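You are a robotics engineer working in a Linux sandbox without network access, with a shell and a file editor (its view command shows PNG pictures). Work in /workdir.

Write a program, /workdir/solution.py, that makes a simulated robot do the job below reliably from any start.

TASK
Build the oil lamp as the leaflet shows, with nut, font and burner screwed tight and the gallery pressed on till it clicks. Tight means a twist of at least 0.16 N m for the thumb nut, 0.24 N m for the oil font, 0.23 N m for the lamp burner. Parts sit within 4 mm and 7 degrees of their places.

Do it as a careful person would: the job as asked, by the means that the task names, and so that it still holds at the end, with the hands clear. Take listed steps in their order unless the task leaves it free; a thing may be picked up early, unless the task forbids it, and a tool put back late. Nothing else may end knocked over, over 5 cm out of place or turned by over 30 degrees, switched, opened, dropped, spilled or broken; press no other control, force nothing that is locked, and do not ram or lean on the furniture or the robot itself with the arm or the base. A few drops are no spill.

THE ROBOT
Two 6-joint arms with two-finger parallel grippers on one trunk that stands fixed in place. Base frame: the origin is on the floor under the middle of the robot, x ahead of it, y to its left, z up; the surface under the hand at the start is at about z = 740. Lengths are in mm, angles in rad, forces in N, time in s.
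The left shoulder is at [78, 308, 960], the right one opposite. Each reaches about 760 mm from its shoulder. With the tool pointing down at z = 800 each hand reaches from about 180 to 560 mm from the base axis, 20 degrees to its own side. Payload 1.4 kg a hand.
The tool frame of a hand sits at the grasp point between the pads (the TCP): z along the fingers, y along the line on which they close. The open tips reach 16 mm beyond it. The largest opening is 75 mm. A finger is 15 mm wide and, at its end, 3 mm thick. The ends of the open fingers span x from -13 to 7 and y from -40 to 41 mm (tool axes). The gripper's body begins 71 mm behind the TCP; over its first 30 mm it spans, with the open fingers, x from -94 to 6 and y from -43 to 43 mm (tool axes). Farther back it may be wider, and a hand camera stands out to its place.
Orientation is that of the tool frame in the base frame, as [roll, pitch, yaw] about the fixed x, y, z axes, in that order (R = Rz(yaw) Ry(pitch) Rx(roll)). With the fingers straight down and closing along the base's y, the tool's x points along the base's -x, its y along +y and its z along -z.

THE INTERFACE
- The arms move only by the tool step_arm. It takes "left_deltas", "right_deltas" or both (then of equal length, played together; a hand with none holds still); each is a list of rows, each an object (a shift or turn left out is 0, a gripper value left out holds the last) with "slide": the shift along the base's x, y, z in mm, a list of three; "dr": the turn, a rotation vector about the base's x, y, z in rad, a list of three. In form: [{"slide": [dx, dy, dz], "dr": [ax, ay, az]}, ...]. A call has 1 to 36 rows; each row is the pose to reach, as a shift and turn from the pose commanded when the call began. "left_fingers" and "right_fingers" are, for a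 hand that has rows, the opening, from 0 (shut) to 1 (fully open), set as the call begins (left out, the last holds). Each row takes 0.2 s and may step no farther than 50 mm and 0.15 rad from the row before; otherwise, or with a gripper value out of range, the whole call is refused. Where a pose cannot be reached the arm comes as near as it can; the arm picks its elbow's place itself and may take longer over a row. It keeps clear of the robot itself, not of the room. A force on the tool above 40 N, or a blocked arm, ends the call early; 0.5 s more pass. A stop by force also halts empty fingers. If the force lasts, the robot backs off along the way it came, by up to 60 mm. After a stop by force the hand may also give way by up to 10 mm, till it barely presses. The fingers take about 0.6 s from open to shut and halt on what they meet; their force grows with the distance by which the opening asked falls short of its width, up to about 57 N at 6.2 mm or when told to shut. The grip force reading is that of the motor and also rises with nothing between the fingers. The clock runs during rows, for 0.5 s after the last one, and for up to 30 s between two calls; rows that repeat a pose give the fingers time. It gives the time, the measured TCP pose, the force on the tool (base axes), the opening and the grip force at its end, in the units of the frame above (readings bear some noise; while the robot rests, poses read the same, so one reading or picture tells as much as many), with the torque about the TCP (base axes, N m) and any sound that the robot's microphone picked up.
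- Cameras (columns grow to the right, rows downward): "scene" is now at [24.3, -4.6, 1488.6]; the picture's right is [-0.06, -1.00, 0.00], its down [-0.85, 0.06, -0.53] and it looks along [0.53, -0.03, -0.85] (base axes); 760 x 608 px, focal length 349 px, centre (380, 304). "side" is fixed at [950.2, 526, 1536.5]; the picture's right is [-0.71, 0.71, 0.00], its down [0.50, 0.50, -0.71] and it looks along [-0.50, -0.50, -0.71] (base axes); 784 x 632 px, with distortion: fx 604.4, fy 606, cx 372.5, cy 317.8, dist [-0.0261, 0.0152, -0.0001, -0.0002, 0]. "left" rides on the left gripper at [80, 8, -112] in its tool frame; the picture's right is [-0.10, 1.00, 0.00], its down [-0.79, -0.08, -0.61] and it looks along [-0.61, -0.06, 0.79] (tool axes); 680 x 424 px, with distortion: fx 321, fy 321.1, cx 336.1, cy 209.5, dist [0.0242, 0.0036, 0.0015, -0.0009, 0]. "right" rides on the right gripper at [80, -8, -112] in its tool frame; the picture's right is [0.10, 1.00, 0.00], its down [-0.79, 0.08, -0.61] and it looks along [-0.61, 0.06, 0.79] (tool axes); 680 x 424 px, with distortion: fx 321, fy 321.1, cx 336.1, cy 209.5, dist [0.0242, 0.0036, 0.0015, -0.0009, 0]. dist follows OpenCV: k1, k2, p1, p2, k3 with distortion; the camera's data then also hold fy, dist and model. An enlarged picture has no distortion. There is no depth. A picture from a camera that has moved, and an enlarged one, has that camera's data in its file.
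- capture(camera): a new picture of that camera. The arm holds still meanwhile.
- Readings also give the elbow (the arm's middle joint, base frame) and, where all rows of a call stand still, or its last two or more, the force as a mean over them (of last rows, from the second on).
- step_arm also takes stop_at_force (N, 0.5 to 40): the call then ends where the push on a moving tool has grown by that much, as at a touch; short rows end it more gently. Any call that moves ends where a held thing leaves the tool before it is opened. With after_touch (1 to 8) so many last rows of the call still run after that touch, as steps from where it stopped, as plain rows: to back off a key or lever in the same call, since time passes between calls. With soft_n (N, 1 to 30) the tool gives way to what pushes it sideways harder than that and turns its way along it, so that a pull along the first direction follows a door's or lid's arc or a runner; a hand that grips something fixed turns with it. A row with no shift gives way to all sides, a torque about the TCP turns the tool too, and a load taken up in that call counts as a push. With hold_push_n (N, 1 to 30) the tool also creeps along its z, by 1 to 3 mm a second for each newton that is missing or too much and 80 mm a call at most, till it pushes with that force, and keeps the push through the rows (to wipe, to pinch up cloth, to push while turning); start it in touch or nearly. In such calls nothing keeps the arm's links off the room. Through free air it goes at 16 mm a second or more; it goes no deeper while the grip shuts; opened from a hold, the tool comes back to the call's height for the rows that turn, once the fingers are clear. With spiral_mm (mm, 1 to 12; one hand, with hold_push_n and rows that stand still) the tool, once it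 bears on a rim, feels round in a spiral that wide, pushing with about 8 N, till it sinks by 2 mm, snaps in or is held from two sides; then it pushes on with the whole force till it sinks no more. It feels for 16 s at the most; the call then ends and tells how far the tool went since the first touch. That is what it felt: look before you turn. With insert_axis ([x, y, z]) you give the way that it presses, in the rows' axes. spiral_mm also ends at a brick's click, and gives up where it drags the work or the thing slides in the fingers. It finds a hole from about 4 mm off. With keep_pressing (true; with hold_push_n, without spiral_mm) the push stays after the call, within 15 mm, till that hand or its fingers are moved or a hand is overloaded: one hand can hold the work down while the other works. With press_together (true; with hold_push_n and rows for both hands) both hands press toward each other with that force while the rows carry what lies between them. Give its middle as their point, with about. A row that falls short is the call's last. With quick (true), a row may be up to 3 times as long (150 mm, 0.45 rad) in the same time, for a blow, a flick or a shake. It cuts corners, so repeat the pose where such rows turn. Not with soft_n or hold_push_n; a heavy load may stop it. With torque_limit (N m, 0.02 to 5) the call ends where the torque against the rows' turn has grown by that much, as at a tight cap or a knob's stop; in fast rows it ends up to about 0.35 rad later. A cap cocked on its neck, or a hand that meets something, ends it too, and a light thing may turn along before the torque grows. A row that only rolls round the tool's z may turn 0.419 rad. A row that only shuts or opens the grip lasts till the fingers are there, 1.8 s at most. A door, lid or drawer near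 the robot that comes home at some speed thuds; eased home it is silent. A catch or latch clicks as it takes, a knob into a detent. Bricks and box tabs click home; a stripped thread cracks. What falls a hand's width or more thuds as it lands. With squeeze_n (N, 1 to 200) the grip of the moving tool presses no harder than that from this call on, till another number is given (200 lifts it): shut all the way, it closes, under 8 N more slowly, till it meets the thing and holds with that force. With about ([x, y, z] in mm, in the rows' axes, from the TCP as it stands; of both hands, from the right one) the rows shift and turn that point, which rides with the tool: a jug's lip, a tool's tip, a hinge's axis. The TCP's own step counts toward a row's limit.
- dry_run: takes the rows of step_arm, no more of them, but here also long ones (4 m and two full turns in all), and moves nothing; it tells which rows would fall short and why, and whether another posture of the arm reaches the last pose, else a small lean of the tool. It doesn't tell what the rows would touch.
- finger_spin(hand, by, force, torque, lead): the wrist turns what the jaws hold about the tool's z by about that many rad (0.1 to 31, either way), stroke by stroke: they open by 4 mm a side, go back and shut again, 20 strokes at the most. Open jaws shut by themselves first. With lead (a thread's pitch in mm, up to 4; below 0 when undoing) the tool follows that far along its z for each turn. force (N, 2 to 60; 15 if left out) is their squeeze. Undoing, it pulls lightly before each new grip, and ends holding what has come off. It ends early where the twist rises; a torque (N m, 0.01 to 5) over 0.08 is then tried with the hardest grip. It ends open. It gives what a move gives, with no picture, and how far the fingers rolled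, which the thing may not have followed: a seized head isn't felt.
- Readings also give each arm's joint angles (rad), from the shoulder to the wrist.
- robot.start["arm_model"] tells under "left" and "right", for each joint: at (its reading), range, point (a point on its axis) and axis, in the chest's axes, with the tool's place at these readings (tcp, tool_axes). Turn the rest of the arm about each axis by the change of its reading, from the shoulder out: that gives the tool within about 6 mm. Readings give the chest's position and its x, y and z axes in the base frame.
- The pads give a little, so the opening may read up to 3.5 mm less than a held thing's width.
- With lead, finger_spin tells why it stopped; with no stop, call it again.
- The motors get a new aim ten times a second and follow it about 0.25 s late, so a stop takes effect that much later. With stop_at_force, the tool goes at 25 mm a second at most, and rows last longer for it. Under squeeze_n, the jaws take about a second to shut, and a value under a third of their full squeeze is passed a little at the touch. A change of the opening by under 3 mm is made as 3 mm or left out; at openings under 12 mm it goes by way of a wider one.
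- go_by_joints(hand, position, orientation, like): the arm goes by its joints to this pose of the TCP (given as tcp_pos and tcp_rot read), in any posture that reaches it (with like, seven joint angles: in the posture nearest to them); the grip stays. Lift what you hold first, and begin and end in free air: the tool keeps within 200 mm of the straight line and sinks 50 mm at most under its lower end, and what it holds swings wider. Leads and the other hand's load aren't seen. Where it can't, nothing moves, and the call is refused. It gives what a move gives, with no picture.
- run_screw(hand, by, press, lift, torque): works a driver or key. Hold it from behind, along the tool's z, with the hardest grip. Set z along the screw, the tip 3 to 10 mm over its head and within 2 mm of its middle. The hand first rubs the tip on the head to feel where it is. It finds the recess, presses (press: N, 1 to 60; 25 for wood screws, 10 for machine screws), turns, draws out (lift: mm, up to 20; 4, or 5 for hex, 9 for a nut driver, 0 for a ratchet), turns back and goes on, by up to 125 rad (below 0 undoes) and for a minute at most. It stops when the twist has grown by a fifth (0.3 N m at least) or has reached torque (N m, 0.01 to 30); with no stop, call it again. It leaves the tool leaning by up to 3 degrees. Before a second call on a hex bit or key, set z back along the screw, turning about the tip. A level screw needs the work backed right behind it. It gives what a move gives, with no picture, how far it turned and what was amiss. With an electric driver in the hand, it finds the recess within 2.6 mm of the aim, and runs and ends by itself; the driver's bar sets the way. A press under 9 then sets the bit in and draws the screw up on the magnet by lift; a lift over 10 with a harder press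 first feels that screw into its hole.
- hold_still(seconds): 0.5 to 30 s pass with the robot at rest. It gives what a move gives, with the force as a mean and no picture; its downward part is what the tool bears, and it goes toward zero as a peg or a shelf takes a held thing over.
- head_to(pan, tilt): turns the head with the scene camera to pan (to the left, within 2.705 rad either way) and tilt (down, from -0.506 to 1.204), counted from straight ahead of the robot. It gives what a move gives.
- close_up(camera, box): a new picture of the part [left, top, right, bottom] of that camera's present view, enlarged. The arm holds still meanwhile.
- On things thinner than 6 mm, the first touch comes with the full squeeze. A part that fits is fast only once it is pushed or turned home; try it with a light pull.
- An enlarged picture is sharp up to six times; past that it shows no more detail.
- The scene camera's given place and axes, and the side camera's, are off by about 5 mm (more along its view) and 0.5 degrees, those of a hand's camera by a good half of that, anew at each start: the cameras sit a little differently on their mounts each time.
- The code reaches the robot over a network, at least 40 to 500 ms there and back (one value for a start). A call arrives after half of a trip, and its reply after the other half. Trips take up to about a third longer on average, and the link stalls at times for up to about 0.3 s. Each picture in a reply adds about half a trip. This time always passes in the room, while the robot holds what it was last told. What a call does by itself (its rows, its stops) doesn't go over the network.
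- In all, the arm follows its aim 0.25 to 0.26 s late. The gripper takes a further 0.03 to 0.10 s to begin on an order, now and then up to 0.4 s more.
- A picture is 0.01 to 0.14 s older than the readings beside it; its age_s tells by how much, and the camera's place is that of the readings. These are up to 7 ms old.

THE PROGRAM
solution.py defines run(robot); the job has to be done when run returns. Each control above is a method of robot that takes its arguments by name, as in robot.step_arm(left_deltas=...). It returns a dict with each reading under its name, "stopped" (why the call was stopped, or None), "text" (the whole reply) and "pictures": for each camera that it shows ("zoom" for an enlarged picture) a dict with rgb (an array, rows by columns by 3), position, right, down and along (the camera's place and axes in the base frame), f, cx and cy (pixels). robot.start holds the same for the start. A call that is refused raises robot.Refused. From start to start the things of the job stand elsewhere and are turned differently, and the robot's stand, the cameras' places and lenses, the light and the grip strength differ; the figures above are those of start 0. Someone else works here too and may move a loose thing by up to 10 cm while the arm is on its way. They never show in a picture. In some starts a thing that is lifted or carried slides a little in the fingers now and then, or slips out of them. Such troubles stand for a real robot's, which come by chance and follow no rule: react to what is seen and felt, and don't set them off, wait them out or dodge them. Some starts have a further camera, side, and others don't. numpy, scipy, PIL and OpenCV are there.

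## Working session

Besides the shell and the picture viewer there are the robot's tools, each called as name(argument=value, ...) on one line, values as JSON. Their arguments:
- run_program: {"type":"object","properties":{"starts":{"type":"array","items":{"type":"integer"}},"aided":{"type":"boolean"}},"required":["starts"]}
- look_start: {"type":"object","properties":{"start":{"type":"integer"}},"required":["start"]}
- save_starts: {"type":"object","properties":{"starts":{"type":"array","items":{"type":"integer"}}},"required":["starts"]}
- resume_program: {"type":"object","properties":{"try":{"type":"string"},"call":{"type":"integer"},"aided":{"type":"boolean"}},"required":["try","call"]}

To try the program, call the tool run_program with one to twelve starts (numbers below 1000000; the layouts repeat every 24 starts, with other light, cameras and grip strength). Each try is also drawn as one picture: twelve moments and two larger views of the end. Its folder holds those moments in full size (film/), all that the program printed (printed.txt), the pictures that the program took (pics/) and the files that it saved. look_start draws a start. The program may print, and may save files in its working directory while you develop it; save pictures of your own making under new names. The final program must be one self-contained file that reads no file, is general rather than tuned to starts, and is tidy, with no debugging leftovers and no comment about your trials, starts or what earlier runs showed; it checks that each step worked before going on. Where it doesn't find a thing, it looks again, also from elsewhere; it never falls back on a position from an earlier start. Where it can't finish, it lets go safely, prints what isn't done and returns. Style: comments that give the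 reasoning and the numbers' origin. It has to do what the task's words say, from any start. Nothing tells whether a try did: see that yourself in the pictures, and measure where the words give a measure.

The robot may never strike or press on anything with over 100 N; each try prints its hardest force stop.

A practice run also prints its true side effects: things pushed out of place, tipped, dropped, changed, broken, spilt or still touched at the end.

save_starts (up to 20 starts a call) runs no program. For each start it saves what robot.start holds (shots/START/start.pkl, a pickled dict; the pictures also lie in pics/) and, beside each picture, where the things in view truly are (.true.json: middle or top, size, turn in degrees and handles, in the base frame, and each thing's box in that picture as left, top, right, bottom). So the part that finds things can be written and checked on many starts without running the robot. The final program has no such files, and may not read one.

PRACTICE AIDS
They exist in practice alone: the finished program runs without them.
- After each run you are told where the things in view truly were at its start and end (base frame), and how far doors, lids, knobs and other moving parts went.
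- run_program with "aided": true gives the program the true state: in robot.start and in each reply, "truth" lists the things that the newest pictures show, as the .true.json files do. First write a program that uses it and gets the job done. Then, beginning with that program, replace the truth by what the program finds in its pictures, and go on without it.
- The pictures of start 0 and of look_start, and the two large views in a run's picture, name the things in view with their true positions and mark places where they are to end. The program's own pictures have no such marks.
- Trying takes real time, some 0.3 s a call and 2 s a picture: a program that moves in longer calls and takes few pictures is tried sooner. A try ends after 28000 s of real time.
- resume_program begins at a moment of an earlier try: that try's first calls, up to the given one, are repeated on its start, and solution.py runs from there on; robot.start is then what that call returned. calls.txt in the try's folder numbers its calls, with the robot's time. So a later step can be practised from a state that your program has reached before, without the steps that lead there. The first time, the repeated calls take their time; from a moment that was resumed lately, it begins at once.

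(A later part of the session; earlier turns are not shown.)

```bash
cd /workdir; sed -n 1080,1600p lamp.py
```

```text
    @cached_property
    def colours(self):
        xy = self.table.points(15, 30)
        X = apply(self.back, joined(xy, TABLE))
        X = X[self.view.inside(X)]
        X = X[unhidden(X, self.screens())]
        tint = tints(self.view)
        masks = colour_masks(tint - (np.median(self.view.sample(tint, X), 0) if len(X) else 0))
        # A flat metal face may mirror a light so brightly that its colour is lost.
        glare = self.view.rgb[..., 0] > 245
        return masks | {metal: masks[metal] | glare for metal in ('brass', 'copper')}

    def screens(self):
        return [piece for pieces in self.world.screens(self.view).values() for piece in pieces]

    def unexplained(self):
        """The pixels that show no known thing. The base is left in, as things may lie on it."""
        mask = np.ones(self.view.size[::-1], np.uint8)
        for name in [name for name in self.world.local if name != 'base' and not PARTS[name].glass]:
            X = apply(self.back @ self.world.pose(name), PARTS[name].skin[:, :3])
            X = X[self.view.inside(X, -20)]
            for uv, depth in zip(np.round(self.view.project(X)).astype(int).tolist(), X[:, 2]):
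                cv2.circle(mask, uv, round(0.7 * PARTS[name].spacing * self.view.f[0] / depth), 0, -1)
        return mask

    def painted(self, part):
        return np.any([self.colours[colour] for colour in part.colours], 0)

    def clues(self, part, depth, free):
        """A coarse view, with its free pixels in a part's colours and the edges next to those."""
        view = self.view.coarse(part, depth)
        paint, free = [cv2.resize(mask, view.size.tolist(), interpolation=cv2.INTER_NEAREST)
                       for mask in (self.painted(part) * free, free)]
        return view, paint, view.edge_maps * (cv2.dilate(paint, np.ones((7, 7))) * free)

    def candidates(self, name, fallen, cells, size, free):
        """The likeliest poses of a part within some square cells of the table."""
        part = PARTS[name]
        view, paint, maps = self.clues(part, np.median(apply(self.back, joined(cells, TABLE))[:, 2]), free)
        floors = [(xy, TABLE) for xy in cells]
        if fallen and 'base' in self.world.local:
            plate = self.world.pose('base')[:2, 3]
            floors += [(xy, TABLE + 20) for xy in cells if norm(xy - plate) < 70 + size / 2]
        turns, found = turns_of(part, fallen), []
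        for xy, floor in floors:
            span = np.array([-1, 1]) * (size / 2 + part.reach)
            box = grid(xy[0] + span, xy[1] + span, [floor, floor + part.height])
            uv = view.project(apply(self.back, box)).clip(0, view.size).astype(int)
            (left, top), (right, bottom) = uv.min(0), uv.max(0)
            scale = view.f[0] / norm(self.eye[:3, 3] - [*xy, floor])
            if paint[top:bottom, left:right].sum() > 0.2 * (part.radius * scale) ** 2:
                found += [(*best_shift(view, self.eye, part.body, part.lying(R, xy, floor), EYE[:2, :3],
                                       [0.55 * size] * 2, maps), self, floor) for R in turns]
        return found

    def guesses(self, name, point, within):
        """The likeliest ways in which a fallen part lies near a point, as (quality, pose, floor).
        Without a floor it leans or hangs on something, and so may be turned anyhow."""
        part, ray, depth = PARTS[name], unit(point - self.eye[:3, 3]), apply(self.back, point)[2]
        everywhere = np.ones(self.view.size[::-1], np.uint8)
        view, _, maps = self.clues(part, depth, everywhere)
        step = part.turn_step * depth       # along the ray, this moves the ends as far as a step of turn
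        places = point + np.outer(np.arange(-round(within / step), round(within / step) + 1) * step, ray)
        turns = [R for tilt in np.arange(0, 1.64 if part.reversible else 3.2, part.turn_step)
                 for R in turns_at(part, tilt)]
        lodged = [(*best_shift(view, self.eye, part.body, pose(R, place - R @ part.middle), self.eye[:3, :2].T,
                               [within] * 2, maps), self, None) for R in turns for place in places]
        resting = self.candidates(name, True, point[None, :2], 2 * within, everywhere)
        fits = [(self.polish(name, T, floor), floor) for T, _, floor in distinct(resting, 8) + distinct(lodged, 25)]
        guesses = [(self.quality(name, T) + 0.05 * bool(floor), T, floor) for T, floor in fits]
        return sorted([guess for guess in guesses if guess[0] > 0.4], key=lambda guess: -guess[0])

    def confirm(self, name, T, floor, ray):
        """Fits a guess that was made along another ray, where its depth is unsure. Gives its
        quality here, and its pose."""
        part, seen = PARTS[name], apply(T, PARTS[name].middle) - self.eye[:3, 3]
        T = best_shift(self.view.coarse(part, norm(seen)), self.eye, part.body, T,
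                       np.array([ray, unit(np.cross(ray, seen))]), [20, 5], others=self.screens())[1]
        T = self.polish(name, T, floor)
        return self.quality(name, T), T

    def enter(self, name, T):
        flat = abs(T[2, 2]) > 0.999
        self.world.put(name, self.turn_trim(name, T), turn=0.1, tilt=0 if flat else 0.1)
        self.world.stray(name, 15, 0.2 if flat else 2)

    def polish(self, name, T, floor=None):
        """Fits a part, which may lie on a floor, to the edges near it."""
        part, screens = PARTS[name], self.screens()
        free = slice(2 if floor and abs(T[2, 2]) > 0.999 else 0, 5 if floor else 6)
        coarse = self.view.coarse(part, (self.back @ T)[2, 3])
        for view, tolerance in [(coarse, 2.5), (coarse, 1.5)] + [(self.view, t) for t in TOLERANCES[1:]]:
            outline = Outline(view, part.body, self.back @ T, screens)
            if len(outline) < FEWEST_POINTS:
                break
            _, information, pull = outline.match(tolerance)
            centre = apply(T, part.mass_centre)
            B = np.linalg.solve(twists(T[:3, 3], self.eye[:3, :3]), twists(centre))[:, free]
            damping = np.diag(np.repeat([100, 0.04], 3)[free])      # 0.1 rad and 5 mm a step
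            x = np.zeros(6)
            x[free] = np.linalg.solve(B.T @ information @ B + damping, B.T @ pull)
            R, centre = rot(x[:3]) @ T[:3, :3], centre + x[3:]
            T = part.lying(R, centre[:2], floor) if floor else pose(R, centre - R @ part.mass_centre)
        return T

    def turn_trim(self, name, T):
        """Turns a part about its axis till its spokes or its knob lie on edges."""
        part = PARTS[name]

        def fit(angle):
            seen = self.back @ T @ spin(angle)
            outline = Outline(self.view, part.trim, seen, placed(part.body, seen))
            return outline.scan(np.zeros((1, 3)))[0] * min(len(outline), 25) if len(outline) else 0

        return T @ spin(max(np.arange(0, part.period, 3 * DEG), key=fit)) if part.trim else T

    def quality(self, name, T):
        """From 0 to 1: the share of the outline that lies on edges, cut down if little of the
        part shows or if it has the wrong colour."""
        part, screens, seen = PARTS[name], self.screens(), self.back @ T
        outline = Outline(self.view, part.body, seen, screens)
        X, normal = apply(seen, part.skin[:, :3]), part.skin[:, 3:] @ seen[:3, :3].T
        X = (X + 0.2 * normal)[(unit(X) * normal).sum(1) < -0.3]
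        X = X[unhidden(X, placed(part.pieces, seen))]
        shown = self.view.inside(X) & unhidden(X, screens)
        if len(outline) < FEWEST_POINTS or not shown.any():
            return 0
        painted = self.view.sample(self.painted(part), X[shown]).mean()
        return outline.match(1.3)[0] * min(1, painted / 0.7) * min(1, shown.mean() / 0.6)


def find(world, table, views, names, fallen=False, near=None, within=0, barren=(), least=0.55):
    """Looks for things on the table, all over it or within so many mm of a point, but not at a
    barren (name, point). Enters those that it finds in the world, and gives their qualities."""
    searches = [Search(world, table, view) for view in views]
    # Within a cell this size, a thing is seen from nearly the same side.
    size = 0.13 * (searches[0].eye[2, 3] - TABLE)
    cells = table.points(size, size / 2)
    if near is not None:
        cells = cells[norm(cells - near[:2]) < within + size]
    X = joined(cells, TABLE + 20)
    off_centre = np.array([np.abs(s.view.project(apply(s.back, X)) / s.view.size - 0.5).max(1) for s in searches])
    shares = [cells[(off_centre.argmin(0) == k) & (off_centre[k] < 0.5)] for k in range(len(searches))]
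    found = {}
    # A small or faint outline can fit a detail of a large thing, so those have the first claim.
    # The last round tries many more places for what is still missing.
    large = [name for name in names if PARTS[name].reach > 20 and not PARTS[name].glass]
    for wanted, tries in ((large, 4), (names, 4), (names, 15)):
        masks, shortlist = [search.unexplained() for search in searches], []
        for name in [name for name in wanted if name not in found]:
            rough = [candidate for search, share, mask in zip(searches, shares, masks) if len(share)
                     for candidate in search.candidates(name, fallen, share, size, mask)]
            for point in [point for other, point in barren if other == name]:
                rough = [candidate for candidate in rough if norm(apply(candidate[1], PARTS[name].middle) - point) > 25]
            for T, search, floor in distinct(rough, tries * (3 if fallen else 1)):
                T = search.polish(name, T, floor)
                shortlist.append((search.quality(name, T), name, T, search))
        shortlist.sort(key=lambda entry: -entry[0] * PARTS[entry[1]].reach ** 0.3)
        for quality, name, T, search in shortlist:
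            taken = any(norm(world.middle(other) - apply(T, PARTS[name].middle)) < 10 for other in world.local)
            if name not in found and not taken and quality > least and search.quality(name, T) > least:
                found[name] = quality, search
                search.enter(name, T)
    for search in searches:
        world.observe(search.view, [name for name in found if found[name][1] is search])
    return {name: quality for name, (quality, _) in found.items()}


# ---------------------------------------------------------------------------- room to move

def finger_balls():
    """Balls (x, y, z, radius) that fill a finger whose pad lies at y = 0."""
    balls = []
    for z in (14.2, 9, 4, -2, -9, -17, -26, -36, -47, -58):
        r = np.interp(z, *FINGER_SECTIONS[:, :2].T) / 2
        back = np.interp(z, [-50, -30, -18, 0, 16], [-90, -45, -30, -15, -5])       # with its slide
        balls += [(x, r, z, r) for x in np.linspace(back + r, 7 - r, int((7 - back) / max(5, 1.7 * r)) + 1)]
    return np.array(balls)


FINGER_BALLS = finger_balls()
# The palm, the wrist's motor and the bar that carries the camera.
BODY_BALLS = np.vstack([grid(np.linspace(-81, -7, 6), np.linspace(-30, 30, 5), [-84], [15]),
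                        grid([-44], [0], [-115, -140, -166], [34]),
                        [(x, 0, -105 - 0.17 * x, 11) for x in range(0, 80, 15)]])
CAMERA_BALL = 21        # round a cube of 25 mm
# Balls along the arm, as shares of the way from one of its bends to the next.
ARM_BEND = np.array([0] * 4 + [1] + [2] * 5 + [3] * 2 + [4])
ARM_SHARE = np.array([0, 0.25, 0.5, 0.75, 0, 0, 0.2, 0.4, 0.6, 0.8, 0, 0.5, 0.75])[:, None]
SWING = np.array([550, 450, 400, 260, 200, 130])        # about the mm that the hand sweeps per rad
PARKED = np.array([0, -0.3, 1.6, 0.7, 0, 0])            # high up, and out of the head's sight


def moved(T, balls):
    return joined(balls[..., :3] @ np.swapaxes(T[..., :3, :3], -1, -2) + T[..., None, :3, 3], balls[..., 3])


def hand_balls(world, hand, width):
    finger = FINGER_BALLS + [0, width / 2, 0, 0]
    camera = joined(world.mount[hand][:3, 3] + [7, 0, -10], CAMERA_BALL)
    return np.vstack([finger, finger * [1, -1, 1, 1], BODY_BALLS, camera])


def part_balls(name, T):
    return moved(T, joined(PARTS[name].skin[:, :3], 1))


def arm_balls(joints, axes):
    corners = bends(joints, axes)
    return joined(corners[..., ARM_BEND, :] * (1 - ARM_SHARE) + corners[..., ARM_BEND + 1, :] * ARM_SHARE, 50)


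def trunk_gaps(balls):
    """To the robot's shelf, its arms' pedestals and its mast. It stays 29 mm away from them by
    itself, and would cut short a move that comes nearer; 6 mm more allow for the arm's errors."""
    x, y, z, r = np.moveaxis(np.abs(balls), -1, 0)
    shelf = np.sqrt((x - 150).clip(0) ** 2 + (y - 430).clip(0) ** 2 + (z - 830).clip(0) ** 2)
    pedestal = np.hypot((np.hypot(x - 60, y - 300) - 55).clip(0), (z - 1010).clip(0))
    return np.minimum(np.minimum(shelf, pedestal), np.hypot(x, y) - 40) - r - 35


def part_gaps(part, T, balls, far, pieces=None):
    """For each row of balls, its least gap to a part at T; gaps over far don't matter."""
    pieces, gaps = pieces or part.pieces, np.full(balls.shape[:-1], float(far))
    x, y, z = apply(T, part.middle)
    span = part.reach + far + balls[..., 3]
    near = (np.abs(balls[..., 0] - x) < span) & (np.abs(balls[..., 1] - y) < span) & (balls[..., 2] - z < span)
    if near.any():
        X = balls[near]
        gaps[near] = np.min([shape.gap(apply(inv(T @ P), X[:, :3])) for shape, P in pieces], 0) - X[:, 3]
    return gaps.min(-1)


def shortest_way(nodes, free):
    """From the first posture to the second, over some others. Legs are checked as they come up."""
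    cost, checked = cdist(nodes * SWING, nodes * SWING) + 40, set()
    for tried in range(400):
        before = dijkstra(cost, indices=1, return_predecessors=True)[1]
        if before[0] < 0:
            break
        path = [0]
        while path[-1] != 1:
            path.append(before[path[-1]])
        for leg in zip(path, path[1:]):
            if leg not in checked and not free(*nodes[list(leg)]):
                cost[leg] = cost[leg[::-1]] = np.inf
                cost[list(leg)] += tried // 100 * 40        # after many misses, other poses get their turn
                break
            checked.add(leg)
        else:
            return nodes[path[1:]]
    return None


def groped_way(ends, free):
    """Through a narrow pass. From each end, ways branch out in short steps toward random postures,
    till a straight move joins two of them."""
    rng, trees = np.random.default_rng(0), [[[q]] for q in ends]
    box = np.sort([*ends, PARKED], 0)[[0, -1]] + np.outer([-150, 150], 1 / SWING)

    def nearest(ways, q):
        return ways[norm((np.array([way[-1] for way in ways]) - q) * SWING).argmin()]

    for turn in range(4000):
        aim = rng.uniform(*box)
        way = nearest(trees[turn % 2], aim)
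        step = way[-1] + (aim - way[-1]) * rng.uniform(15, 80) / norm((aim - way[-1]) * SWING)
        if in_range(step) and free(way[-1], step):
            trees[turn % 2].append([*way, step])
            there, back = (nearest(ways, step) for ways in trees)
            if free(there[-1], back[-1]):
                way, corners = [*there, *back[::-1]], []
                while len(way) > 1:
                    way = way[next((k for k in range(len(way) - 1, 1, -1) if free(way[0], way[k])), 1):]
                    corners += [way[0]] * 3         # a halt at each, or the lagging joints would cut it
                return np.array(corners)
    return None


class Space:
    """What one arm has to keep clear of, but for the things or the arm named in skip."""

    def __init__(self, world, table, hand, skip=()):
        self.world, self.table, self.hand = world, table, hand
        self.foot, self.error = world.foot(hand), world.joint_error(hand, world.q[hand])[0]
        self.things = {name: world.pose(name) for name in world.local
                       if name not in skip and world.parent[name] != hand}
        self.other_arm = np.zeros((0, 4))
        if OTHER[hand] not in skip:
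            self.make_way(world.q[OTHER[hand]])

    def make_way(self, reading):
        """Keeps clear of the other arm in a posture."""
        other = OTHER[self.hand]
        tool, *arm = linkage(other, reading + self.world.joint_error(other, reading)[0])
        rough_hand = np.array([(-5, 0, -10, 55), (-45, 0, -70, 70), (-44, 0, -150, 45), (75, 0, -118, 45)])
        load = [joined(apply(self.world.local[name], PARTS[name].middle), PARTS[name].reach)
                for name in self.world.borne_by(other)]
        balls = np.vstack([moved(tool, np.vstack([rough_hand, *load])), arm_balls(*arm)])
        self.other_arm = np.vstack([self.other_arm, moved(self.world.foot(other), balls)])

    def readings(self, tools):
        return inverse(self.hand, inv(self.foot) @ tools) - self.error

    def clearance(self, readings, balls, far, grazing=False):
        """The least gap to anything in each posture, for the arm and these balls on its tool.
        When grazing, the table counts only if more than the very fingertips touch it."""
        q = readings.reshape(-1, 6)
        tools, *arm = linkage(self.hand, q + self.error)
        balls_now = np.concatenate([moved(self.foot @ tools, balls), moved(self.foot, arm_balls(*arm))], 1)
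        z, r = balls_now[..., 2] - TABLE, balls_now[..., 3]
        # The fingers' corners jut out of their balls. The camera comes low only at a lean of about
        # 55 degrees, where a flat side of it faces the table.
        lowest = (z - np.where(r == CAMERA_BALL, 18, 1.3 * r)).min(1)
        gaps = np.where(lowest > -2.5, far, -1) if grazing else (z - r).min(1)
        # A railing with tall posts runs 45 mm beyond the table's right edge. On the left there
        # is only another table, of which nothing is known.
        across = (balls_now[..., :2] - self.table.T[:2, 3]) @ self.table.T[:2, 1]
        gaps = np.minimum(gaps, (self.table.half[1] + np.minimum(25 + across, 80 - across) - r).min(1))
        low, high = balls_now.min(1)[:, :3] - 50, balls_now.max(1)[:, :3] + 50
        for name, T in self.things.items():
            middle = apply(T, PARTS[name].middle)
            near = norm(middle - middle.clip(low, high)) < PARTS[name].reach + far
            if near.any():
                gaps[near] = np.minimum(gaps[near], part_gaps(PARTS[name], T, balls_now[near], far))
        if len(self.other_arm):
            few = balls_now[:, ::-3]
            apart = cdist(few[..., :3].reshape(-1, 3), self.other_arm[:, :3]) - self.other_arm[:, 3]
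            gaps = np.minimum(gaps, (apart.min(1).reshape(len(q), -1) - few[..., 3]).min(1))
        trunk = trunk_gaps(moved(forward(self.hand, q), balls[::-2])).min(1)       # its margin is in it
        gaps = np.where(trunk < 0, np.minimum(gaps, trunk), gaps)
        return gaps.clip(None, far).reshape(readings.shape[:-1])

    def room(self, tools, balls, far=6):
        """The least gap along each of some short moves: tools holds their steps as its first
        axis. Moves that can't be reached get -1."""
        readings = self.readings(tools)
        gaps = np.where(in_range(readings).all(0), far, -1.0)
        for step in readings:
            still_free = gaps > 0
            if still_free.any():
                gaps[still_free] = np.minimum(gaps[still_free], self.clearance(step[still_free], balls, far, True))
        return gaps

    def merit(self, tools, balls, heights):
        """Of coming down on each of the tool poses through some heights: for a wide gap, a
        straight wrist and an elbow that has reach to spare."""
        paths = np.array([up(height) @ tools for height in heights])
        gaps, q = self.room(paths, balls), self.readings(paths)
        strain = 2 * norm(q[0, ..., 4:]) + 10 * (CRANK + 0.6 - q[..., 2].min(0)).clip(0)
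        return np.where(gaps > 0.5, gaps - strain, -np.inf)

    def waypoints(self, ends, balls, margin):
        """Free postures above, behind and round both ends of a move."""
        rng, nodes = np.random.default_rng(0), []
        for q in ends:
            rise, back, tip = grid([0, 40, 90, 150, 260], [0, 70, 160], [0, 0.4]).T
            tools = shift(np.outer(back, -rz(q[0])[:, 0])) @ up(rise) @ forward(self.hand, q)
            tools[:, :3, :3] = rz(q[0]) @ ry(-tip) @ rz(-q[0]) @ tools[:, :3, :3]
            nodes += [inverse(self.hand, tools[1:]), q + rng.normal(0, 70, (12, 6)) / SWING,
                      [np.r_[q[0], PARKED[1:]]]]
        nodes = np.vstack(nodes + [PARKED])
        return nodes[in_range(nodes) & (self.clearance(nodes, balls, margin) > 0.7 * margin)]

    def route(self, start, goal, balls, margin, groping):
        """Postures that lead to the goal in straight joint moves, or None."""
        ends = np.array([start, goal])
        gaps = self.clearance(ends, balls, margin)

        def free(a, b):
            q = np.linspace(a, b, int(np.abs((b - a) * SWING).sum() / 16) + 3)
            # An end may lie nearer to something; the full margin is due 200 mm from it.
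            due = gaps - 1.5 + np.abs((q[:, None] - ends) * SWING).sum(2) * margin / 200
            due = due.min(1).clip(None, 0.7 * margin)
            return all((self.clearance(q[k::3], balls, margin) >= due[k::3]).all() for k in range(3))

        if groping:
            return groped_way(ends, free)
        return shortest_way(np.vstack([ends, self.waypoints(ends, balls, margin)]), free)

    def viewpoints(self, point, distances, elevations, margin):
        """Postures from which the hand's camera sees a point above its fingers, each with its
        (azimuth from the point, distance, elevation, roll)."""
        choices = grid(np.arange(-np.pi, np.pi, 0.2), distances, elevations, [0, 0.7, -0.7, 1.4, -1.4])
        azimuth, far, elevation, roll = choices.T
        sight = lean(azimuth + np.pi, np.pi / 2 - elevation)
        R = sight @ rz(roll) @ ry(0.33)         # the fingertips show 0.56 rad off the tool's z
        q = self.readings(pose(R, point - far[:, None] * sight[..., 2] - R @ self.world.mount[self.hand][:3, 3]))
        good = in_range(q, 0.12) & (np.abs(q[:, 0]) < 1.7)
        if good.any():
            good[good] = self.clearance(q[good], hand_balls(self.world, self.hand, 75), margin) >= margin
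        return q[good], choices[good]


# ---------------------------------------------------------------------------- moving and looking

FRICTION_LAG = 0.003        # rad by which a joint stops short of its command


def stated_pose(reply, hand):
    return pose(Rotation.from_euler('xyz', reply[hand + '_tcp_rot']).as_matrix(), reply[hand + '_tcp_pos'])


def between(A, B, steps):
    """The poses of a straight move from A to B, without A."""
    return [nudge(A, difference(B, A) * (k + 1) / steps) for k in range(steps)]


def steps_for(A, B, mm, rad):
    x = difference(B, A)
    return int(max(norm(x[3:]) / mm, norm(x[:3]) / rad)) + 1


class Rig:
    """The robot's controls, in terms of true poses."""

    def __init__(self, robot):
        self.robot = robot
        self.lens = {camera: View.of(camera, robot.start['pictures'][camera]) for camera in ('scene', *SIDE)}
        self.command = {hand: stated_pose(robot.start, hand) for hand in SIDE}
        self.world = World({hand: inv(self.command[hand]) @ self.lens[hand].stated for hand in SIDE})
        self.table = None
        self.bias = {hand: np.zeros(6) for hand in SIDE}
        self.calibrated, self.clicked = set(), False
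        self.note(robot.start)

    def note(self, reply):
        self.reply = reply
        for hand in SIDE:
            self.world.move_arm(hand, inverse(hand, stated_pose(reply, hand)))
            self.world.width[hand] = reply[hand + '_grip_width']

    def call(self, control, **arguments):
        try:
            reply = getattr(self.robot, control)(**arguments)
        except self.robot.Refused as refusal:
            raise Trouble(f'{control} was refused: {refusal}') from refusal
        self.clicked |= any('heard' in line and ('snap' in line or 'click' in line)
                            for line in reply.get('text', '').splitlines())
        if 'left_tcp_pos' in reply:
            self.note(reply)
        return reply

    def held(self, hand):
        return next(iter(self.world.borne_by(hand)), None)

    def balls(self, hand, opening=None):
        load = [part_balls(name, self.world.local[name]) for name in self.world.borne_by(hand)]
        return np.vstack(load + [hand_balls(self.world, hand, opening or self.world.width[hand])])

    def space(self, hand, skip=()):
        return Space(self.world, self.table, hand, skip)

    def take_over(self, hand):
        """Rows count from the robot's last command, which isn't known after a stop. A move by
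        the joints to where the hand is makes it known again."""
        self.command[hand] = stated_pose(self.reply, hand)
        self.bias[hand] = np.zeros(6)
        self.call('go_by_joints', hand=hand, position=list(self.reply[hand + '_tcp_pos']),
                  orientation=list(self.reply[hand + '_tcp_rot']), like=list(self.reply[hand + '_joint angles']))

    def send(self, hand, poses, opening=None, **options):
        """Commands tool poses as the robot reads them."""
        rows = []
        for A, B in zip([self.command[hand], *poses], poses):
            rows += between(A, B, steps_for(A, B, 49, 0.148))
        if opening is not None:
            options[hand + '_fingers'] = float(np.clip(opening / 75, 0, 1))
        for first in range(0, len(rows), 36):
            chunk = rows[first:first + 36]
            deltas = [difference(T, self.command[hand]).tolist() for T in chunk]
            reply = self.call('step_arm', **{hand + '_deltas': [{'dr': x[:3], 'slide': x[3:]} for x in deltas]},
                              **options)
            self.command[hand] = chunk[-1]
            stop = reply['stopped'] or ('it was out of reach' if 'out of reach' in reply['text'] else None)
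            if stop:
                self.take_over(hand)
                if 'left the tool' in stop and self.held(hand):
                    self.world.lose(self.held(hand))
                raise Trouble(f'the {hand} arm stopped: {stop}')

    def aim(self, hand, q, before, push, point):
        """The command that brings the soft joints to q, against friction and the load's weight,
        and makes a point of the tool push down with so many N."""
        torques = joint_torques(hand, q, [0, 0, -push], point) - self.world.load_torques(hand, q)
        lag = FRICTION_LAG * np.clip((q - before) / 0.0008, -1, 1)
        return (q + self.bias[hand] + lag + torques / STIFFNESS).clip(LOWEST + 0.01, HIGHEST - 0.01)

    def follow(self, hand, path, push=0.0, point=TIPS, **options):
        """Leads the joints through some readings, one a row."""
        steps = zip(path, [self.world.q[hand], *path], np.broadcast_to(push, len(path)))
        self.send(hand, [forward(hand, self.aim(hand, *step, point)) for step in steps], **options)

    def sweep(self, hand, postures, pace=50, **options):
        """Straight joint moves that ease in and out, at up to pace mm a row."""
        path = []
        for a, b in zip([self.world.q[hand], *postures], postures):
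            tools = forward(hand, np.linspace(a, b, 9))
            count = sum(max(norm(x[3:]) / pace, norm(x[:3]) / 0.15) for x in map(difference, tools[1:], tools))
            t = np.linspace(0, 1, int(1.3 * count) + 2)[1:, None]
            path += list(a + (b - a) * (t + 3 * t ** 2 - 2 * t ** 3) / 2)
        self.follow(hand, path, **options)

    def way(self, hand, start, goals, opening=None, margin=24):
        """The postures that lead round all obstacles to a goal, or to the first of some that the
        hand can get to. It gropes only if the other arm can make no more room."""
        space, balls, goals = self.space(hand), self.balls(hand, opening), np.atleast_2d(goals)
        tries = [(goal, share, False) for goal in goals[:30:5] for share in (1, 0.35)]
        if self.parked(OTHER[hand]) or self.held(OTHER[hand]):
            tries += [(goals[0], share, True) for share in (0.35, 0.15)]
        for goal, share, groping in tries:
            path = space.route(start, goal, balls, share * margin, groping)
            if path is not None:
                return path
        raise Trouble(f'the {hand} arm finds no way')

    def travel(self, hand, goals, opening=None, margin=24):
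        """Goes that way; with a load, at half the pace. If need be, an idle arm makes room."""
        other = OTHER[hand]
        try:
```

```bash
cd /workdir; sed -n 1600,2120p lamp.py
```

```text
        try:
            path = self.way(hand, self.world.q[hand], goals, opening, margin)
        except Trouble:
            if self.parked(other) or self.held(other):
                raise
            self.sweep(other, self.way(other, self.world.q[other], PARKED))
            path = self.way(hand, self.world.q[hand], goals, opening, margin)
        self.sweep(hand, path, 25 if self.held(hand) else 50, opening=opening)

    def hop(self, hand, T, height):
        """Lifts a heavy load, carries it and sets it down at the tool pose T, all in one call: the
        arm gives by up to 100 mm under it, and at rest the robot takes that for being blocked."""
        world, part = self.world, PARTS[self.held(hand)]
        stops = [self.reading_for(hand, U) for U in (up(height) @ world.pose(hand), up(height) @ T, T)]
        postures = np.array([world.q[hand], stops[0], *self.way(hand, *stops[:2], margin=45), stops[2]])
        lengths = norm(np.diff(postures, axis=0) * SWING)
        lengths[[0, -1]] = lengths.sum() / 6        # up and down, it goes slowly
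        along = np.r_[0, np.cumsum(lengths)] / lengths.sum()
        path = np.transpose([np.interp(np.arange(-2, 31) / 27, along, column) for column in postures.T])
        resting = np.r_[0.7, 0.4, 0.15, np.zeros(26), 0.15, 0.4, 0.7, 1]     # the table's share of the weight
        self.follow(hand, path, 9.81 * part.kg * resting, apply(world.local[self.held(hand)], part.mass_centre))

    def park(self, hand):
        if not self.parked(hand):
            self.travel(hand, PARKED)

    def parked(self, hand):
        return np.abs(self.world.q[hand] - PARKED).max() < 0.05

    def reading_for(self, hand, T):
        q = self.world.reading_for(hand, T)
        if not in_range(q, 0.01):
            raise Trouble(f'the {hand} arm falls short')
        return q

    def glide(self, hand, T, pace=15, **options):
        """Moves the tool straight to a true pose, at so many mm a row."""
        A, B = forward(hand, self.world.q[hand]), forward(hand, self.reading_for(hand, T))
        self.follow(hand, inverse(hand, np.array(between(A, B, steps_for(A, B, pace, 0.08)))), **options)

    def settle(self, hand, T, point, within, tries=6):
        """Brings a point of the tool to where it is in the pose T. Each call ends a few mrad
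        off at random, so it tries again, and learns what the misses have in common."""
        for _ in range(tries):
            miss = norm((apply(T, point) - apply(self.world.pose(hand), point)) * [1, 1, 0.6])
            if miss < within:
                return
            goal = self.reading_for(hand, T)
            self.glide(hand, T, pace=4)
            gain = 0.5 if miss < 4 else 0.25
            self.bias[hand] = (self.bias[hand] + gain * (goal - self.world.q[hand])).clip(-0.025, 0.025)

    def fingers(self, hand, opening, squeeze=200):
        """Opens or shuts the grip where the hand is, and ends any push of the arm."""
        self.follow(hand, [self.world.q[hand]] * 3, opening=opening, squeeze_n=squeeze)

    def back_off(self, hand):
        """Draws an empty hand away from what it is near, along the freest of some lines."""
        tool = self.world.pose(hand)
        back, top = -tool[:3, 2], EYE[2, :3]
        ways = unit(np.array([back + 0.3 * top, back, top, back * [1, 1, 0] + 0.1 * top, tool[:3, 0]]))
        steps = np.array([4, 9, 15, 22, 30, 40, 50])
        readings = self.space(hand).readings(shift(steps[:, None, None] * ways) @ tool)
        gaps = self.space(hand).clearance(readings, self.balls(hand), 12)
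        merit = np.where(in_range(readings), gaps + 4 * gaps.clip(None, 2), -20).sum(0) - np.arange(len(ways))
        best = merit.argmax()
        # Past 30 mm the fingers are clear, so there it stops short of anything else.
        reached = steps[np.cumprod(in_range(readings[:, best]) & ((steps <= 30) | (gaps[:, best] > 3))) > 0]
        if len(reached):
            self.glide(hand, shift(reached[-1] * ways[best]) @ tool)

    def picture(self, camera, point=None, radius=None):
        """The camera's whole view, or so many mm round a point enlarged."""
        if point is None:
            view = View.of(camera, self.call('capture', camera=camera)['pictures'][camera])
        else:
            lens = self.lens[camera]
            X = apply(inv(self.world.eye(lens)), point)
            half = lens.size * np.clip(radius * lens.f[0] / max(X[2], 1) / lens.size[1], 1 / 12, 1 / 2)
            middle = lens.project(X).clip(half, lens.size - half)
            box = np.r_[middle - half, middle + half].tolist()
            view = View.of(camera, self.call('close_up', camera=camera, box=box)['pictures']['zoom'])
        if camera in SIDE:
            self.world.move_arm(camera, inverse(camera, view.stated @ inv(self.world.mount[camera])))
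        return view

    def look(self, camera, point=None, radius=None):
        return self.world.observe(self.picture(camera, point, radius))


# ---------------------------------------------------------------------------- keeping track

class Scout:
    """Finds the things, and keeps checking that they are where they should be."""

    def __init__(self, rig):
        self.rig, self.world = rig, rig.world
        self.doubted = set()        # they seem gone, but are kept clear of till the next survey
        self.barren = []            # (name, point) that this survey has examined in vain

    def begin(self):
        rig = self.rig
        for hand in SIDE:
            rig.take_over(hand)
            rig.sweep(hand, [PARKED], opening=75)
        rig.call('head_to', pan=0.0, tilt=1.0)
        whole = rig.lens['scene'] = rig.picture('scene')
        rig.table = Table(whole)
        find(self.world, rig.table, [whole], ['leaflet'], least=0.3)
        for radius in (210, 185, 240):
            if self.lost():
                find(self.world, rig.table, self.tiles(radius), self.lost())

    def lost(self):
        return [name for name in PARTS if name not in self.world.local and name != 'leaflet']

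    def tiles(self, radius=210):
        """The table top in eight enlarged pictures, which overlap."""
        table = self.rig.table
        xy = grid([-0.5, 0.5], [-0.75, -0.25, 0.25, 0.75]) * table.half
        return [self.rig.picture('scene', point, radius) for point in apply(table.T, joined(xy, 20))]

    def close_look(self, camera, name):
        return self.rig.look(camera, self.world.middle(name), PARTS[name].reach + 40)

    def calibrate(self, hand):
        """Learns an arm's errors by viewing the known things from seven unlike postures. Till then
        the hand may be 40 mm from where it is read, so it stays high."""
        rig, world = self.rig, self.world
        points = np.array([world.middle(name) for name in world.local if name != 'leaflet'])
        space = rig.space(hand)
        postures = np.vstack([space.viewpoints(point, [300, 380], [0.7, 1.0, 1.3], 80)[0]
                              for point in points[np.argsort(distance(hand, points))[:10:2]]])
        X = moved(np.linalg.inv(forward(hand, postures) @ world.mount[hand]), joined(points, 0))[..., :3]
        counts = (rig.lens[hand].inside(X, 30) & (X[..., 1] < 0) & (norm(X) < 550)).sum(1)
        postures = postures[np.argsort(-counts)[:max((counts >= 5).sum(), 40)]]
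        novelty, good = np.full(len(postures), 9.0), 0
        for _ in range(14):
            posture = postures[novelty.argmax()]
            novelty = np.minimum(novelty, norm(postures - posture))
            rig.travel(hand, posture, margin=70)
            good += fitting(world.observe(rig.picture(hand), least=4)) >= 4
            if good == 7:
                return rig.park(hand)
        raise Trouble(f'the {hand} camera does not show the things')

    def check(self, camera, name=None, close=False):
        """Takes a picture to see that all is in its place. The thing that is wanted must show in
        it, or else in an enlarged one. At other things that seem gone, the head looks closely."""
        shares = self.close_look(camera, name) if close else self.rig.look(camera)
        if name and shares.get(name, 0) < SEEN:
            self.world.jostle(name, 1.5)
            if self.close_look(camera, name).get(name, 0) < SEEN:
                self.doubted.add(name)
                raise Trouble(f'the {name} is not where it should be')
        for other in self.world.borne_by(None):
            if other not in ('leaflet', name) and shares.get(other, 1) < 0.3:
                self.world.stray(other, 2)
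                if self.close_look('scene', other).get(other, 1) < 0.4:
                    self.doubted.add(other)
                    raise Trouble(f'the {other} is no longer where it was')

    def survey(self):
        """Checks all that is on the table, and looks for what is gone: with the head, then on
        the lamp, then with the hands from other sides."""
        rig, world = self.rig, self.world
        for hand in SIDE:
            rig.park(hand)
        tiles = self.tiles()
        loose = [name for name in world.borne_by(None) if name != 'leaflet']
        for name in loose:
            world.jostle(name, 2)
        results = [world.observe(tile) for tile in tiles]
        for name in loose:
            share = max([shares[name] for shares in results if name in shares], default=1)
            if share < (0.7 if name == 'base' else SEEN):       # the plate's marbling has edges everywhere
                self.doubted.add(name)
        for name in self.doubted - {'base'}:
            world.lose(name)
        if 'base' in self.doubted and 'base' in world.local:
            self.find_lamp(tiles)
        self.doubted.clear()
        self.barren = []
        self.seek(tiles, list(PARTS))
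        for name in self.lost():
            self.hunt(name)

    def seek(self, views, names, **where):
        """Examines the likeliest places of lost things in some pictures, then the next likeliest."""
        for _ in range(3):
            wanted = [name for name in self.lost() if name in names]
            found = find(self.world, self.rig.table, views, wanted, fallen=True, barren=self.barren, **where)
            if all([not PARTS[name].seat or self.examine(name, self.world.middle(name)) for name in found]):
                break

    def find_lamp(self, tiles):
        """Finds the base anew, and takes along what is on it."""
        world = self.world
        before, stack = world.pose('base'), {name: world.local[name] for name in world.borne_by('base')}
        for name in [*stack, 'base']:
            world.forget(name)
        now = world.pose('base') if find(world, self.rig.table, tiles, ['base'], least=0.35) else before
        quarters = round((yaw_of(before) - yaw_of(now)) / (np.pi / 2))
        world.put('base', now @ spin(quarters * np.pi / 2), turn=0.03, side=3)
        for name, T in stack.items():
            world.put(name, world.pose('base') @ T, 'base', turn=0.1, side=0.5, axial=1)

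    def view_from(self, hand, point, distances, elevations, dislike=lambda sights: 0):
        """Brings a hand's camera to see a point past the known things, if it can. dislike weighs
        the directions from the point to the camera."""
        rig, world = self.rig, self.world
        rig.park(OTHER[hand])
        postures, choices = rig.space(hand).viewpoints(point, distances, elevations, 30)
        if len(postures):
            eyes = (forward(hand, postures) @ world.mount[hand])[:, :3, 3] - point
            screens = [piece for name in world.local
                       for piece in placed(PARTS[name].pieces, shift(-point) @ world.pose(name))]
            cost = (0.1 * norm(postures - world.q[hand]) + 0.2 * np.abs(choices[:, 3])
                    - 2 * unhidden(eyes, screens) + dislike(unit(eyes)))
            rig.travel(hand, postures[np.argsort(cost)], 75)
        return len(postures) > 0

    def peer(self, point, radius, elevations, dislike=lambda sights: 0):
        """A Search in a close picture of a point, taken by the nearer hand."""
        rig = self.rig
        for hand in sorted(SIDE, key=lambda hand: distance(hand, point)):
            if self.view_from(hand, point, [260, 330, 400], elevations, dislike):
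                rig.look(hand)
                return Search(self.world, rig.table, rig.picture(hand, point, radius))
        return Search(self.world, rig.table, rig.picture('scene', point, radius))

    def examine(self, name, point):
        """Finds out how a part that may have fallen lies near a point, and tells if it is there.
        Many poses look alike from one side, so the likeliest are checked from another, some 37
        degrees off the part's axis: there it shows which end is which."""
        part = PARTS[name]
        self.world.forget(name)
        first = self.peer(point, part.reach + 50, [0.5, 0.7])
        guesses = first.guesses(name, point, 30)[:12]
        if guesses:
            T, ray = guesses[0][1], unit(first.eye[:3, 3] - point)
            second = self.peer(apply(T, part.middle), part.reach + 50, [0.5, 0.75, 1.0, 1.25], lambda sights:
                               np.abs(np.abs(sights @ T[:3, 2]) - 0.8) + 4 * (sights @ ray - 0.6).clip(0))
            fits = [(before, *second.confirm(name, T, floor, ray)) for before, T, floor in guesses]
            # Both qualities add up to 1.6 or more for a part in plain view. A chance fit to straight
            # lines can come near that, but it floats in the air.
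            totals = [before + quality - 0.35 * (not self.propped(name, T)) for before, quality, T in fits]
            if max(totals) > 1.3:
                second.enter(name, fits[np.argmax(totals)][2])
                self.world.observe(second.view, [name])
                return True
        self.barren.append((name, point))
        return False

    def propped(self, name, T):
        """Tells if a part can stay in a pose: at rest on the table, or against another thing."""
        world, part = self.world, PARTS[name]
        resting = (abs(T[2, 3] - part.lying(T[:3, :3])[2, 3]) < 4 and self.rig.table.margin(T[:2, 3]) > -10
                   and abs(part.resting_tilt(tilt_of(T)) - tilt_of(T)) < 0.15)
        return resting or any(part_gaps(PARTS[other], world.pose(other), part_balls(name, T), 9) < 5
                              for other in world.local if other != 'leaflet')

    def hunt(self, name):
        """Looks for a thing that the head doesn't see lying on the table. It may have slid onto the
        lamp, be caught on something near where it was last, or be hidden from the head."""
        rig, world, part = self.rig, self.world, PARTS[name]
        last, perches = world.last_seen.get(name), []
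        if last is not None and part.seat and 'base' in world.local:
            point = world.on_axis((part.seat + world.lamp_top()) / 2)
            for hand in SIDE:
                if norm((last - point)[:2]) < 100 and self.view_from(hand, point, [330, 400], [0.3, 0.5]):
                    rig.look(hand)
                    if self.find_on_lamp(name, rig.picture(hand, point, 120)):
                        return
            perches = [*map(world.on_axis, np.arange(world.lamp_top(), 0, -100)),
                       *map(world.middle, world.borne_by(None))]
        for point in sorted(perches, key=lambda point: norm((point - last)[:2])):
            if norm((point - last)[:2]) < 150:
                for hand in SIDE:
                    rig.park(hand)
                guesses = Search(world, rig.table, rig.picture('scene', point, 120)).guesses(name, point, 75)
                if guesses and guesses[0][0] > SEEN and self.examine(name, apply(guesses[0][1], part.middle)):
                    return
        points = joined(rig.table.points(250, 110), TABLE)
        for point in points[np.argsort(norm(points - (points.mean(0) if last is None else last)))]:
            for hand in SIDE:
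                if self.view_from(hand, point, [330, 400], [0.9, 1.3], lambda sights: -2 * SIDE[hand] * sights[:, 1]):
                    view = rig.picture(hand)
                    world.observe(view)
                    self.seek([view], [name], near=point, within=220)
                    if name in world.local:
                        return

    def find_on_lamp(self, name, view):
        """Looks for a part all along the lamp's axis."""
        world, part = self.world, PARTS[name]
        world.lose(name)
        lamp, eye = world.pose('base'), world.eye(view)
        screens = [piece for pieces in world.screens(view).values() for piece in pieces]
        coarse = view.coarse(part, norm(lamp[:3, 3] - eye[:3, 3]))
        fits = [best_shift(coarse, eye, part.body, lamp @ up(z), np.array([lamp[:3, 2], eye[:3, 0]]), [9, 9],
                           others=screens) for z in np.arange(part.seat, world.lamp_top() + 10, 15)]
        # Lower than its seat, it is the outline of a part that is on already.
        if self.try_out(name, 'base', fits, view) and world.local[name][2, 3] > part.seat - 4:
            T = Search(world, self.rig.table, view).turn_trim(name, world.pose(name))
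            world.put(name, T, 'base', tilt=0.02, turn=0.1, side=0.5, axial=1)
            return True
        world.forget(name)
        return False

    def try_out(self, name, parent, fits, view):
        """Starts from the best three of some (score, pose) in turn, till the part fits the view."""
        for _, T in sorted(fits, key=lambda fit: -fit[0])[:3]:
            self.world.put(name, T, parent, tilt=0.08, turn=0.1, side=2.5, axial=2.5)
            if self.world.observe(view, [name]).get(name, 0) > SEEN + 0.1:
                return True
        return False

    def check_hold(self, hand):
        """Sees how a part lies in the fingers now: it may have slid, or swung between the pads."""
        rig, world = self.rig, self.world
        name = rig.held(hand)
        part = PARTS[name]
        world.loosen(name, tilt=0.03, turn=0.03, side=1.5, axial=3)
        view = rig.picture(hand, world.middle(name), part.reach + 35)
        if world.observe(view).get(name, 0) > SEEN + 0.1:
            return
        before, tool, eye = world.pose(name), world.pose(hand), world.eye(view)
        pads, coarse = tool @ shift([0, 0, 8]), view.coarse(part, norm(world.middle(name) - eye[:3, 3]))
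        fits = [best_shift(coarse, eye, part.pieces, pads @ pose(ry(swing)) @ inv(pads) @ before,
                           tool[:3, [0, 2]].T, [30, 30], others=world.screens(view)[hand])
                for swing in np.arange(-0.8, 0.8, part.turn_step / 2)]
        if not self.try_out(name, hand, fits, view):
            world.put(name, before, hand, tilt=0.05, turn=0.05, side=2, axial=3)
            if world.observe(view).get(name, 0) < SEEN - 0.1:
                raise Trouble(f'the {name} is not to be seen in the fingers')


# ---------------------------------------------------------------------------- choosing how

SPINS = np.arange(32) * np.pi / 16
LIFT = 30       # mm over the table at which a part is taken up or brought down
OVER = 14       # mm over the lamp's top at which a part comes in

# A hold is the tool's pose in the part's frame. A Goal lists poses for the part, with their
# values, from which the tool must be able to rise so far.
Goal = namedtuple('Goal', 'poses values rise')
Plan = namedtuple('Plan', 'merit hand grip hold rise tools')


def despun(hold):
    """The parts are round, so a hold is as good from any side. This is the one from azimuth 0."""
    return spin(-azimuth_of(hold)) @ hold


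def trim_gaps(part, holds, width):
    """From the shut fingers to a part's spokes or knob."""
    if not part.trim:
        return np.full(holds.shape[:-2], 9.0)
    finger = FINGER_BALLS + [0, width / 2, 0, 0]
    return part_gaps(part, EYE, moved(holds, np.vstack([finger, finger * [1, -1, 1, 1]])), 9, part.trim)


def ways_to_grip(part, upright, anyhow):
    """The grips of a part, each with the leans to try and a cost."""
    usual = part.grips[0]
    if upright:
        # Leaning out, the hand reaches 2.4 mm farther per degree, till its camera meets the table.
        # So a far part is taken 3 mm higher up, by the fingers' very ends, at finely stepped leans.
        far = Grip(usual.height + 3, usual.width, 12.5), np.arange(48, 76) * DEG, 10
        return [(usual, np.arange(-28, 71, 6) * DEG, 0)] + [far] * anyhow
    # A fallen part may have its grip so low that only the fingers' very ends get there.
    grips = part.grips + [Grip(usual.height, usual.width, 12.5)]
    return [(grip, np.arange(-180, 180, 6) * DEG, 2 * (grip is not usual)) for grip in grips]


class Planner:
    """Chooses hands, grips and places. It leaves out the other arm, which can make way."""

    def __init__(self, rig):
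        self.rig, self.world = rig, rig.world
        self.lane = None        # from where the base stands to where it is to go
        self.failures, self.rng = 0, np.random.default_rng(0)
        self.failed_picks = []  # the tool's poses

    def whim(self, shape):
        """Chance added to the merits, so that a way that has failed isn't taken again and again."""
        return self.rng.normal(0, min(self.failures, 3), shape)

    def loose(self):
        return [name for name in self.world.borne_by(None) if PARTS[name].seat]

    def picks(self, hand, name, skip, anyhow):
        """For each grip of a part: the best hold at each lean, their merits, and the rise. If it
        is only to be moved over the table, it may be held anyhow."""
        world, part = self.world, PARTS[name]
        T, space = world.pose(name), self.rig.space(hand, [OTHER[hand], *skip])
        upright = tilt_of(T) < 0.3
        for grip, tilts, cost in ways_to_grip(part, upright, anyhow):
            holds = grip.tool(EYE, np.arctan2(T[2, 1], T[2, 0]) + SPINS, tilts[:, None])
            tools = T @ holds
            rise = max(45, apply(T, part.skin[:, :3])[:, 2].max() - apply(T, [0, 0, grip.height])[2] + 35)
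            if world.parent[name] == 'base':
                rise = max(rise, world.lamp_top(name) + OVER - apply(world.local[name], part.skin[:, :3])[:, 2].min())
            slope = np.abs(tools[..., 2, 1])
            usable = (slope < 0.65) & (tools[..., 2, 2] < -0.3) & (trim_gaps(part, holds, grip.width) > 3)
            merits = np.full(usable.shape, -np.inf)
            merits[usable] = space.merit(tools[usable], hand_balls(world, hand, grip.opening), (0, 12, rise / 2, rise))
            # At a lean of 26 degrees the wrist is midway in its range, on the table and the lamp.
            merits -= cost + 20 * slope + upright * 0.1 * np.abs(tilts[:, None] / DEG - 26)
            merits += self.whim(merits.shape)
            for failed in self.failed_picks:        # anything within 20 mm and 26 degrees of it comes last
                alike = (tools[..., :3, :3] * failed[:3, :3]).sum((-2, -1)) > 1 + 2 * np.cos(26 * DEG)
                merits -= 60 * (alike & (norm(tools[..., :3, 3] - failed[:3, 3]) < 20))
            best = np.arange(len(tilts)), merits.argmax(1)
            good = np.isfinite(merits[best])
            if good.any():
                yield grip, holds[best][good], merits[best][good], rise

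    def put(self, hand, name, holds, merits, opening, goal, skip=()):
        """The best pair of a hold and a goal's pose: its merit, the hold's number, and the pose.
        Room is worth 6 at the most, so pairs of low value need not be tried."""
        space, balls = self.rig.space(hand, [OTHER[hand], name, *skip]), hand_balls(self.world, hand, opening)
        tools = goal.poses @ despun(holds)[:, None]
        values = merits[:, None] + goal.values + self.whim(len(goal.values))
        pairs = np.argwhere(tools[..., 2, 2] < -0.2)
        pairs = pairs[in_range(space.readings(tools[tuple(pairs.T)]))]
        pairs = pairs[np.argsort(-values[tuple(pairs.T)])]
        best = -np.inf, None, None
        for first in range(0, len(pairs), 200):
            chunk = tuple(pairs[first:first + 200].T)
            if values[chunk][0] + 6 < best[0]:
                break
            total = values[chunk] + space.merit(tools[chunk], balls, np.linspace(0, goal.rise, 4))
            k = total.argmax()
            if total[k] > best[0]:
                best = total[k], chunk[0][k], goal.poses[chunk[1][k]]
        return best

    def plan(self, name, goal_for, skip=()):
        """The best way to take a part so that it can be put at its goal, or None."""
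        plans = []
        for hand in SIDE:
            goal = goal_for(hand, name)
            for grip, holds, merits, rise in self.picks(hand, name, skip, goal_for == self.on_table):
                merit, k, T = self.put(hand, name, holds, merits, grip.opening, goal, skip)
                if T is not None:
                    tools = [up(np.linspace(0, rise, 4)) @ self.world.pose(name) @ holds[k],
                             up(np.linspace(0, goal.rise, 4)) @ T @ despun(holds[k])]
                    plans.append(Plan(merit, hand, grip, holds[k], rise, np.vstack(tools)))
        return max(plans, key=lambda plan: plan.merit, default=None)

    def place_for(self, hand, goal_for):
        """Where to put a part as it truly lies in the fingers."""
        name = self.rig.held(hand)
        T = self.put(hand, name, inv(self.world.local[name])[None], np.zeros(1),
                     min(75, self.world.width[hand] + 16), goal_for(hand, name))[2]
        if T is None:
            raise Trouble(f'the {name} cannot be put down as it is held')
        return T

    def blocker(self, name, goal_for):
        """The loose part that is most in the way of moving another, if any is."""
        others = [other for other in self.loose() if other != name]
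        plan = self.plan(name, goal_for, others)
        if plan is None:
            return None
        balls = hand_balls(self.world, plan.hand, plan.grip.opening)

        def gap(other):
            space = self.rig.space(plan.hand, {OTHER[plan.hand], *PARTS} - {other})
            return space.clearance(space.readings(plan.tools), balls, 50, True).min()

        return min(others, key=gap, default=None)

    def on_lamp(self, hand, name):
        """Low on the rod there may be no room for the hand; from there the part can slide down."""
        part = PARTS[name]
        drops, spins = grid(np.arange(0, 81 if part.seat < 110 else 1, 8), SPINS).T
        return Goal(self.world.pose('base') @ up(part.rest + drops) @ spin(spins), -0.05 * drops,
                    self.world.lamp_top(name) + OVER - part.rest)

    def on_site(self, hand, name):
        return Goal(pose(rz(SPINS), [*self.lane[1], TABLE]), 0 * SPINS, LIFT)

    def on_table(self, hand, name):
        """A free spot. Best the part is set down upright; else so that it falls upright, or
        onto its side with its foot away from the arm, from where the next grip gets it up. One
        that can't lie on its side may have to be let go a little over the table, where the hand
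        has room to turn it farther."""
        part = PARTS[name]
        spots, values = self.free_spots(hand, name)
        tilts = np.arange(-174, 181, 6) * DEG
        rests = np.array([[part.resting_tilt(abs(wrap(tilt + d)), 5) for d in (0, -0.1, 0.1)] for tilt in tilts])
        left = np.minimum(rests, np.pi - rests).max(1) if part.reversible else rests.max(1)
        choices = grid(range(len(spots)), range(len(tilts)), range(0, 32, 2), [0, 20, 40]).astype(int)
        righting = (left == 0) & (np.abs(np.sin(tilts)) > 0.7)
        k, j, side, height = choices[(choices[:, 3] == 0) | righting[choices[:, 1]]].T
        away = -np.sin(tilts[j]) * np.cos(SPINS[side] - heading(hand, spots[k]))
        fall = 8 * np.abs(np.abs(tilts) - rests[:, 0])[j] + 50 * (height > 0) + 0.2 * height
        return Goal(up(height) @ part.lying(rz(SPINS[side]) @ ry(tilts[j]), spots[k]),
                    values[k] - 30 * left[j] - fall + 3 * away, LIFT)

    def right_below(self, hand, name):
        """The table under a held part, if it is free: the way out when no better spot will do."""
        world, part = self.world, PARTS[name]
        T = world.pose(name) @ spin(azimuth_of(inv(world.local[name])))
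        T = part.lying(T[:3, :3], apply(T, part.mass_centre)[:2])
        free = all(part_gaps(PARTS[other], world.pose(other), part_balls(name, T), 9) > 0
                   for other in world.borne_by(None))
        return Goal(T[None], np.array([0 if free else -np.inf]), 0)

    def off_lane(self, xy, lane):
        """The distance from the way that the base's plate sweeps; its corners are 92 mm out."""
        start, end = lane
        share = ((xy - start) @ (end - start) / max(norm(end - start), 1) ** 2).clip(0, 1)
        return norm(xy - start - np.multiply.outer(share, end - start)) - PARTS['base'].radius

    def off_nook(self, xy, lane):
        """The distance from the nook between the trunk and the lane's end. Within 230 mm of the
        robot's axis the hand has to lean back, and the grown lamp leaves it no room for that."""
```

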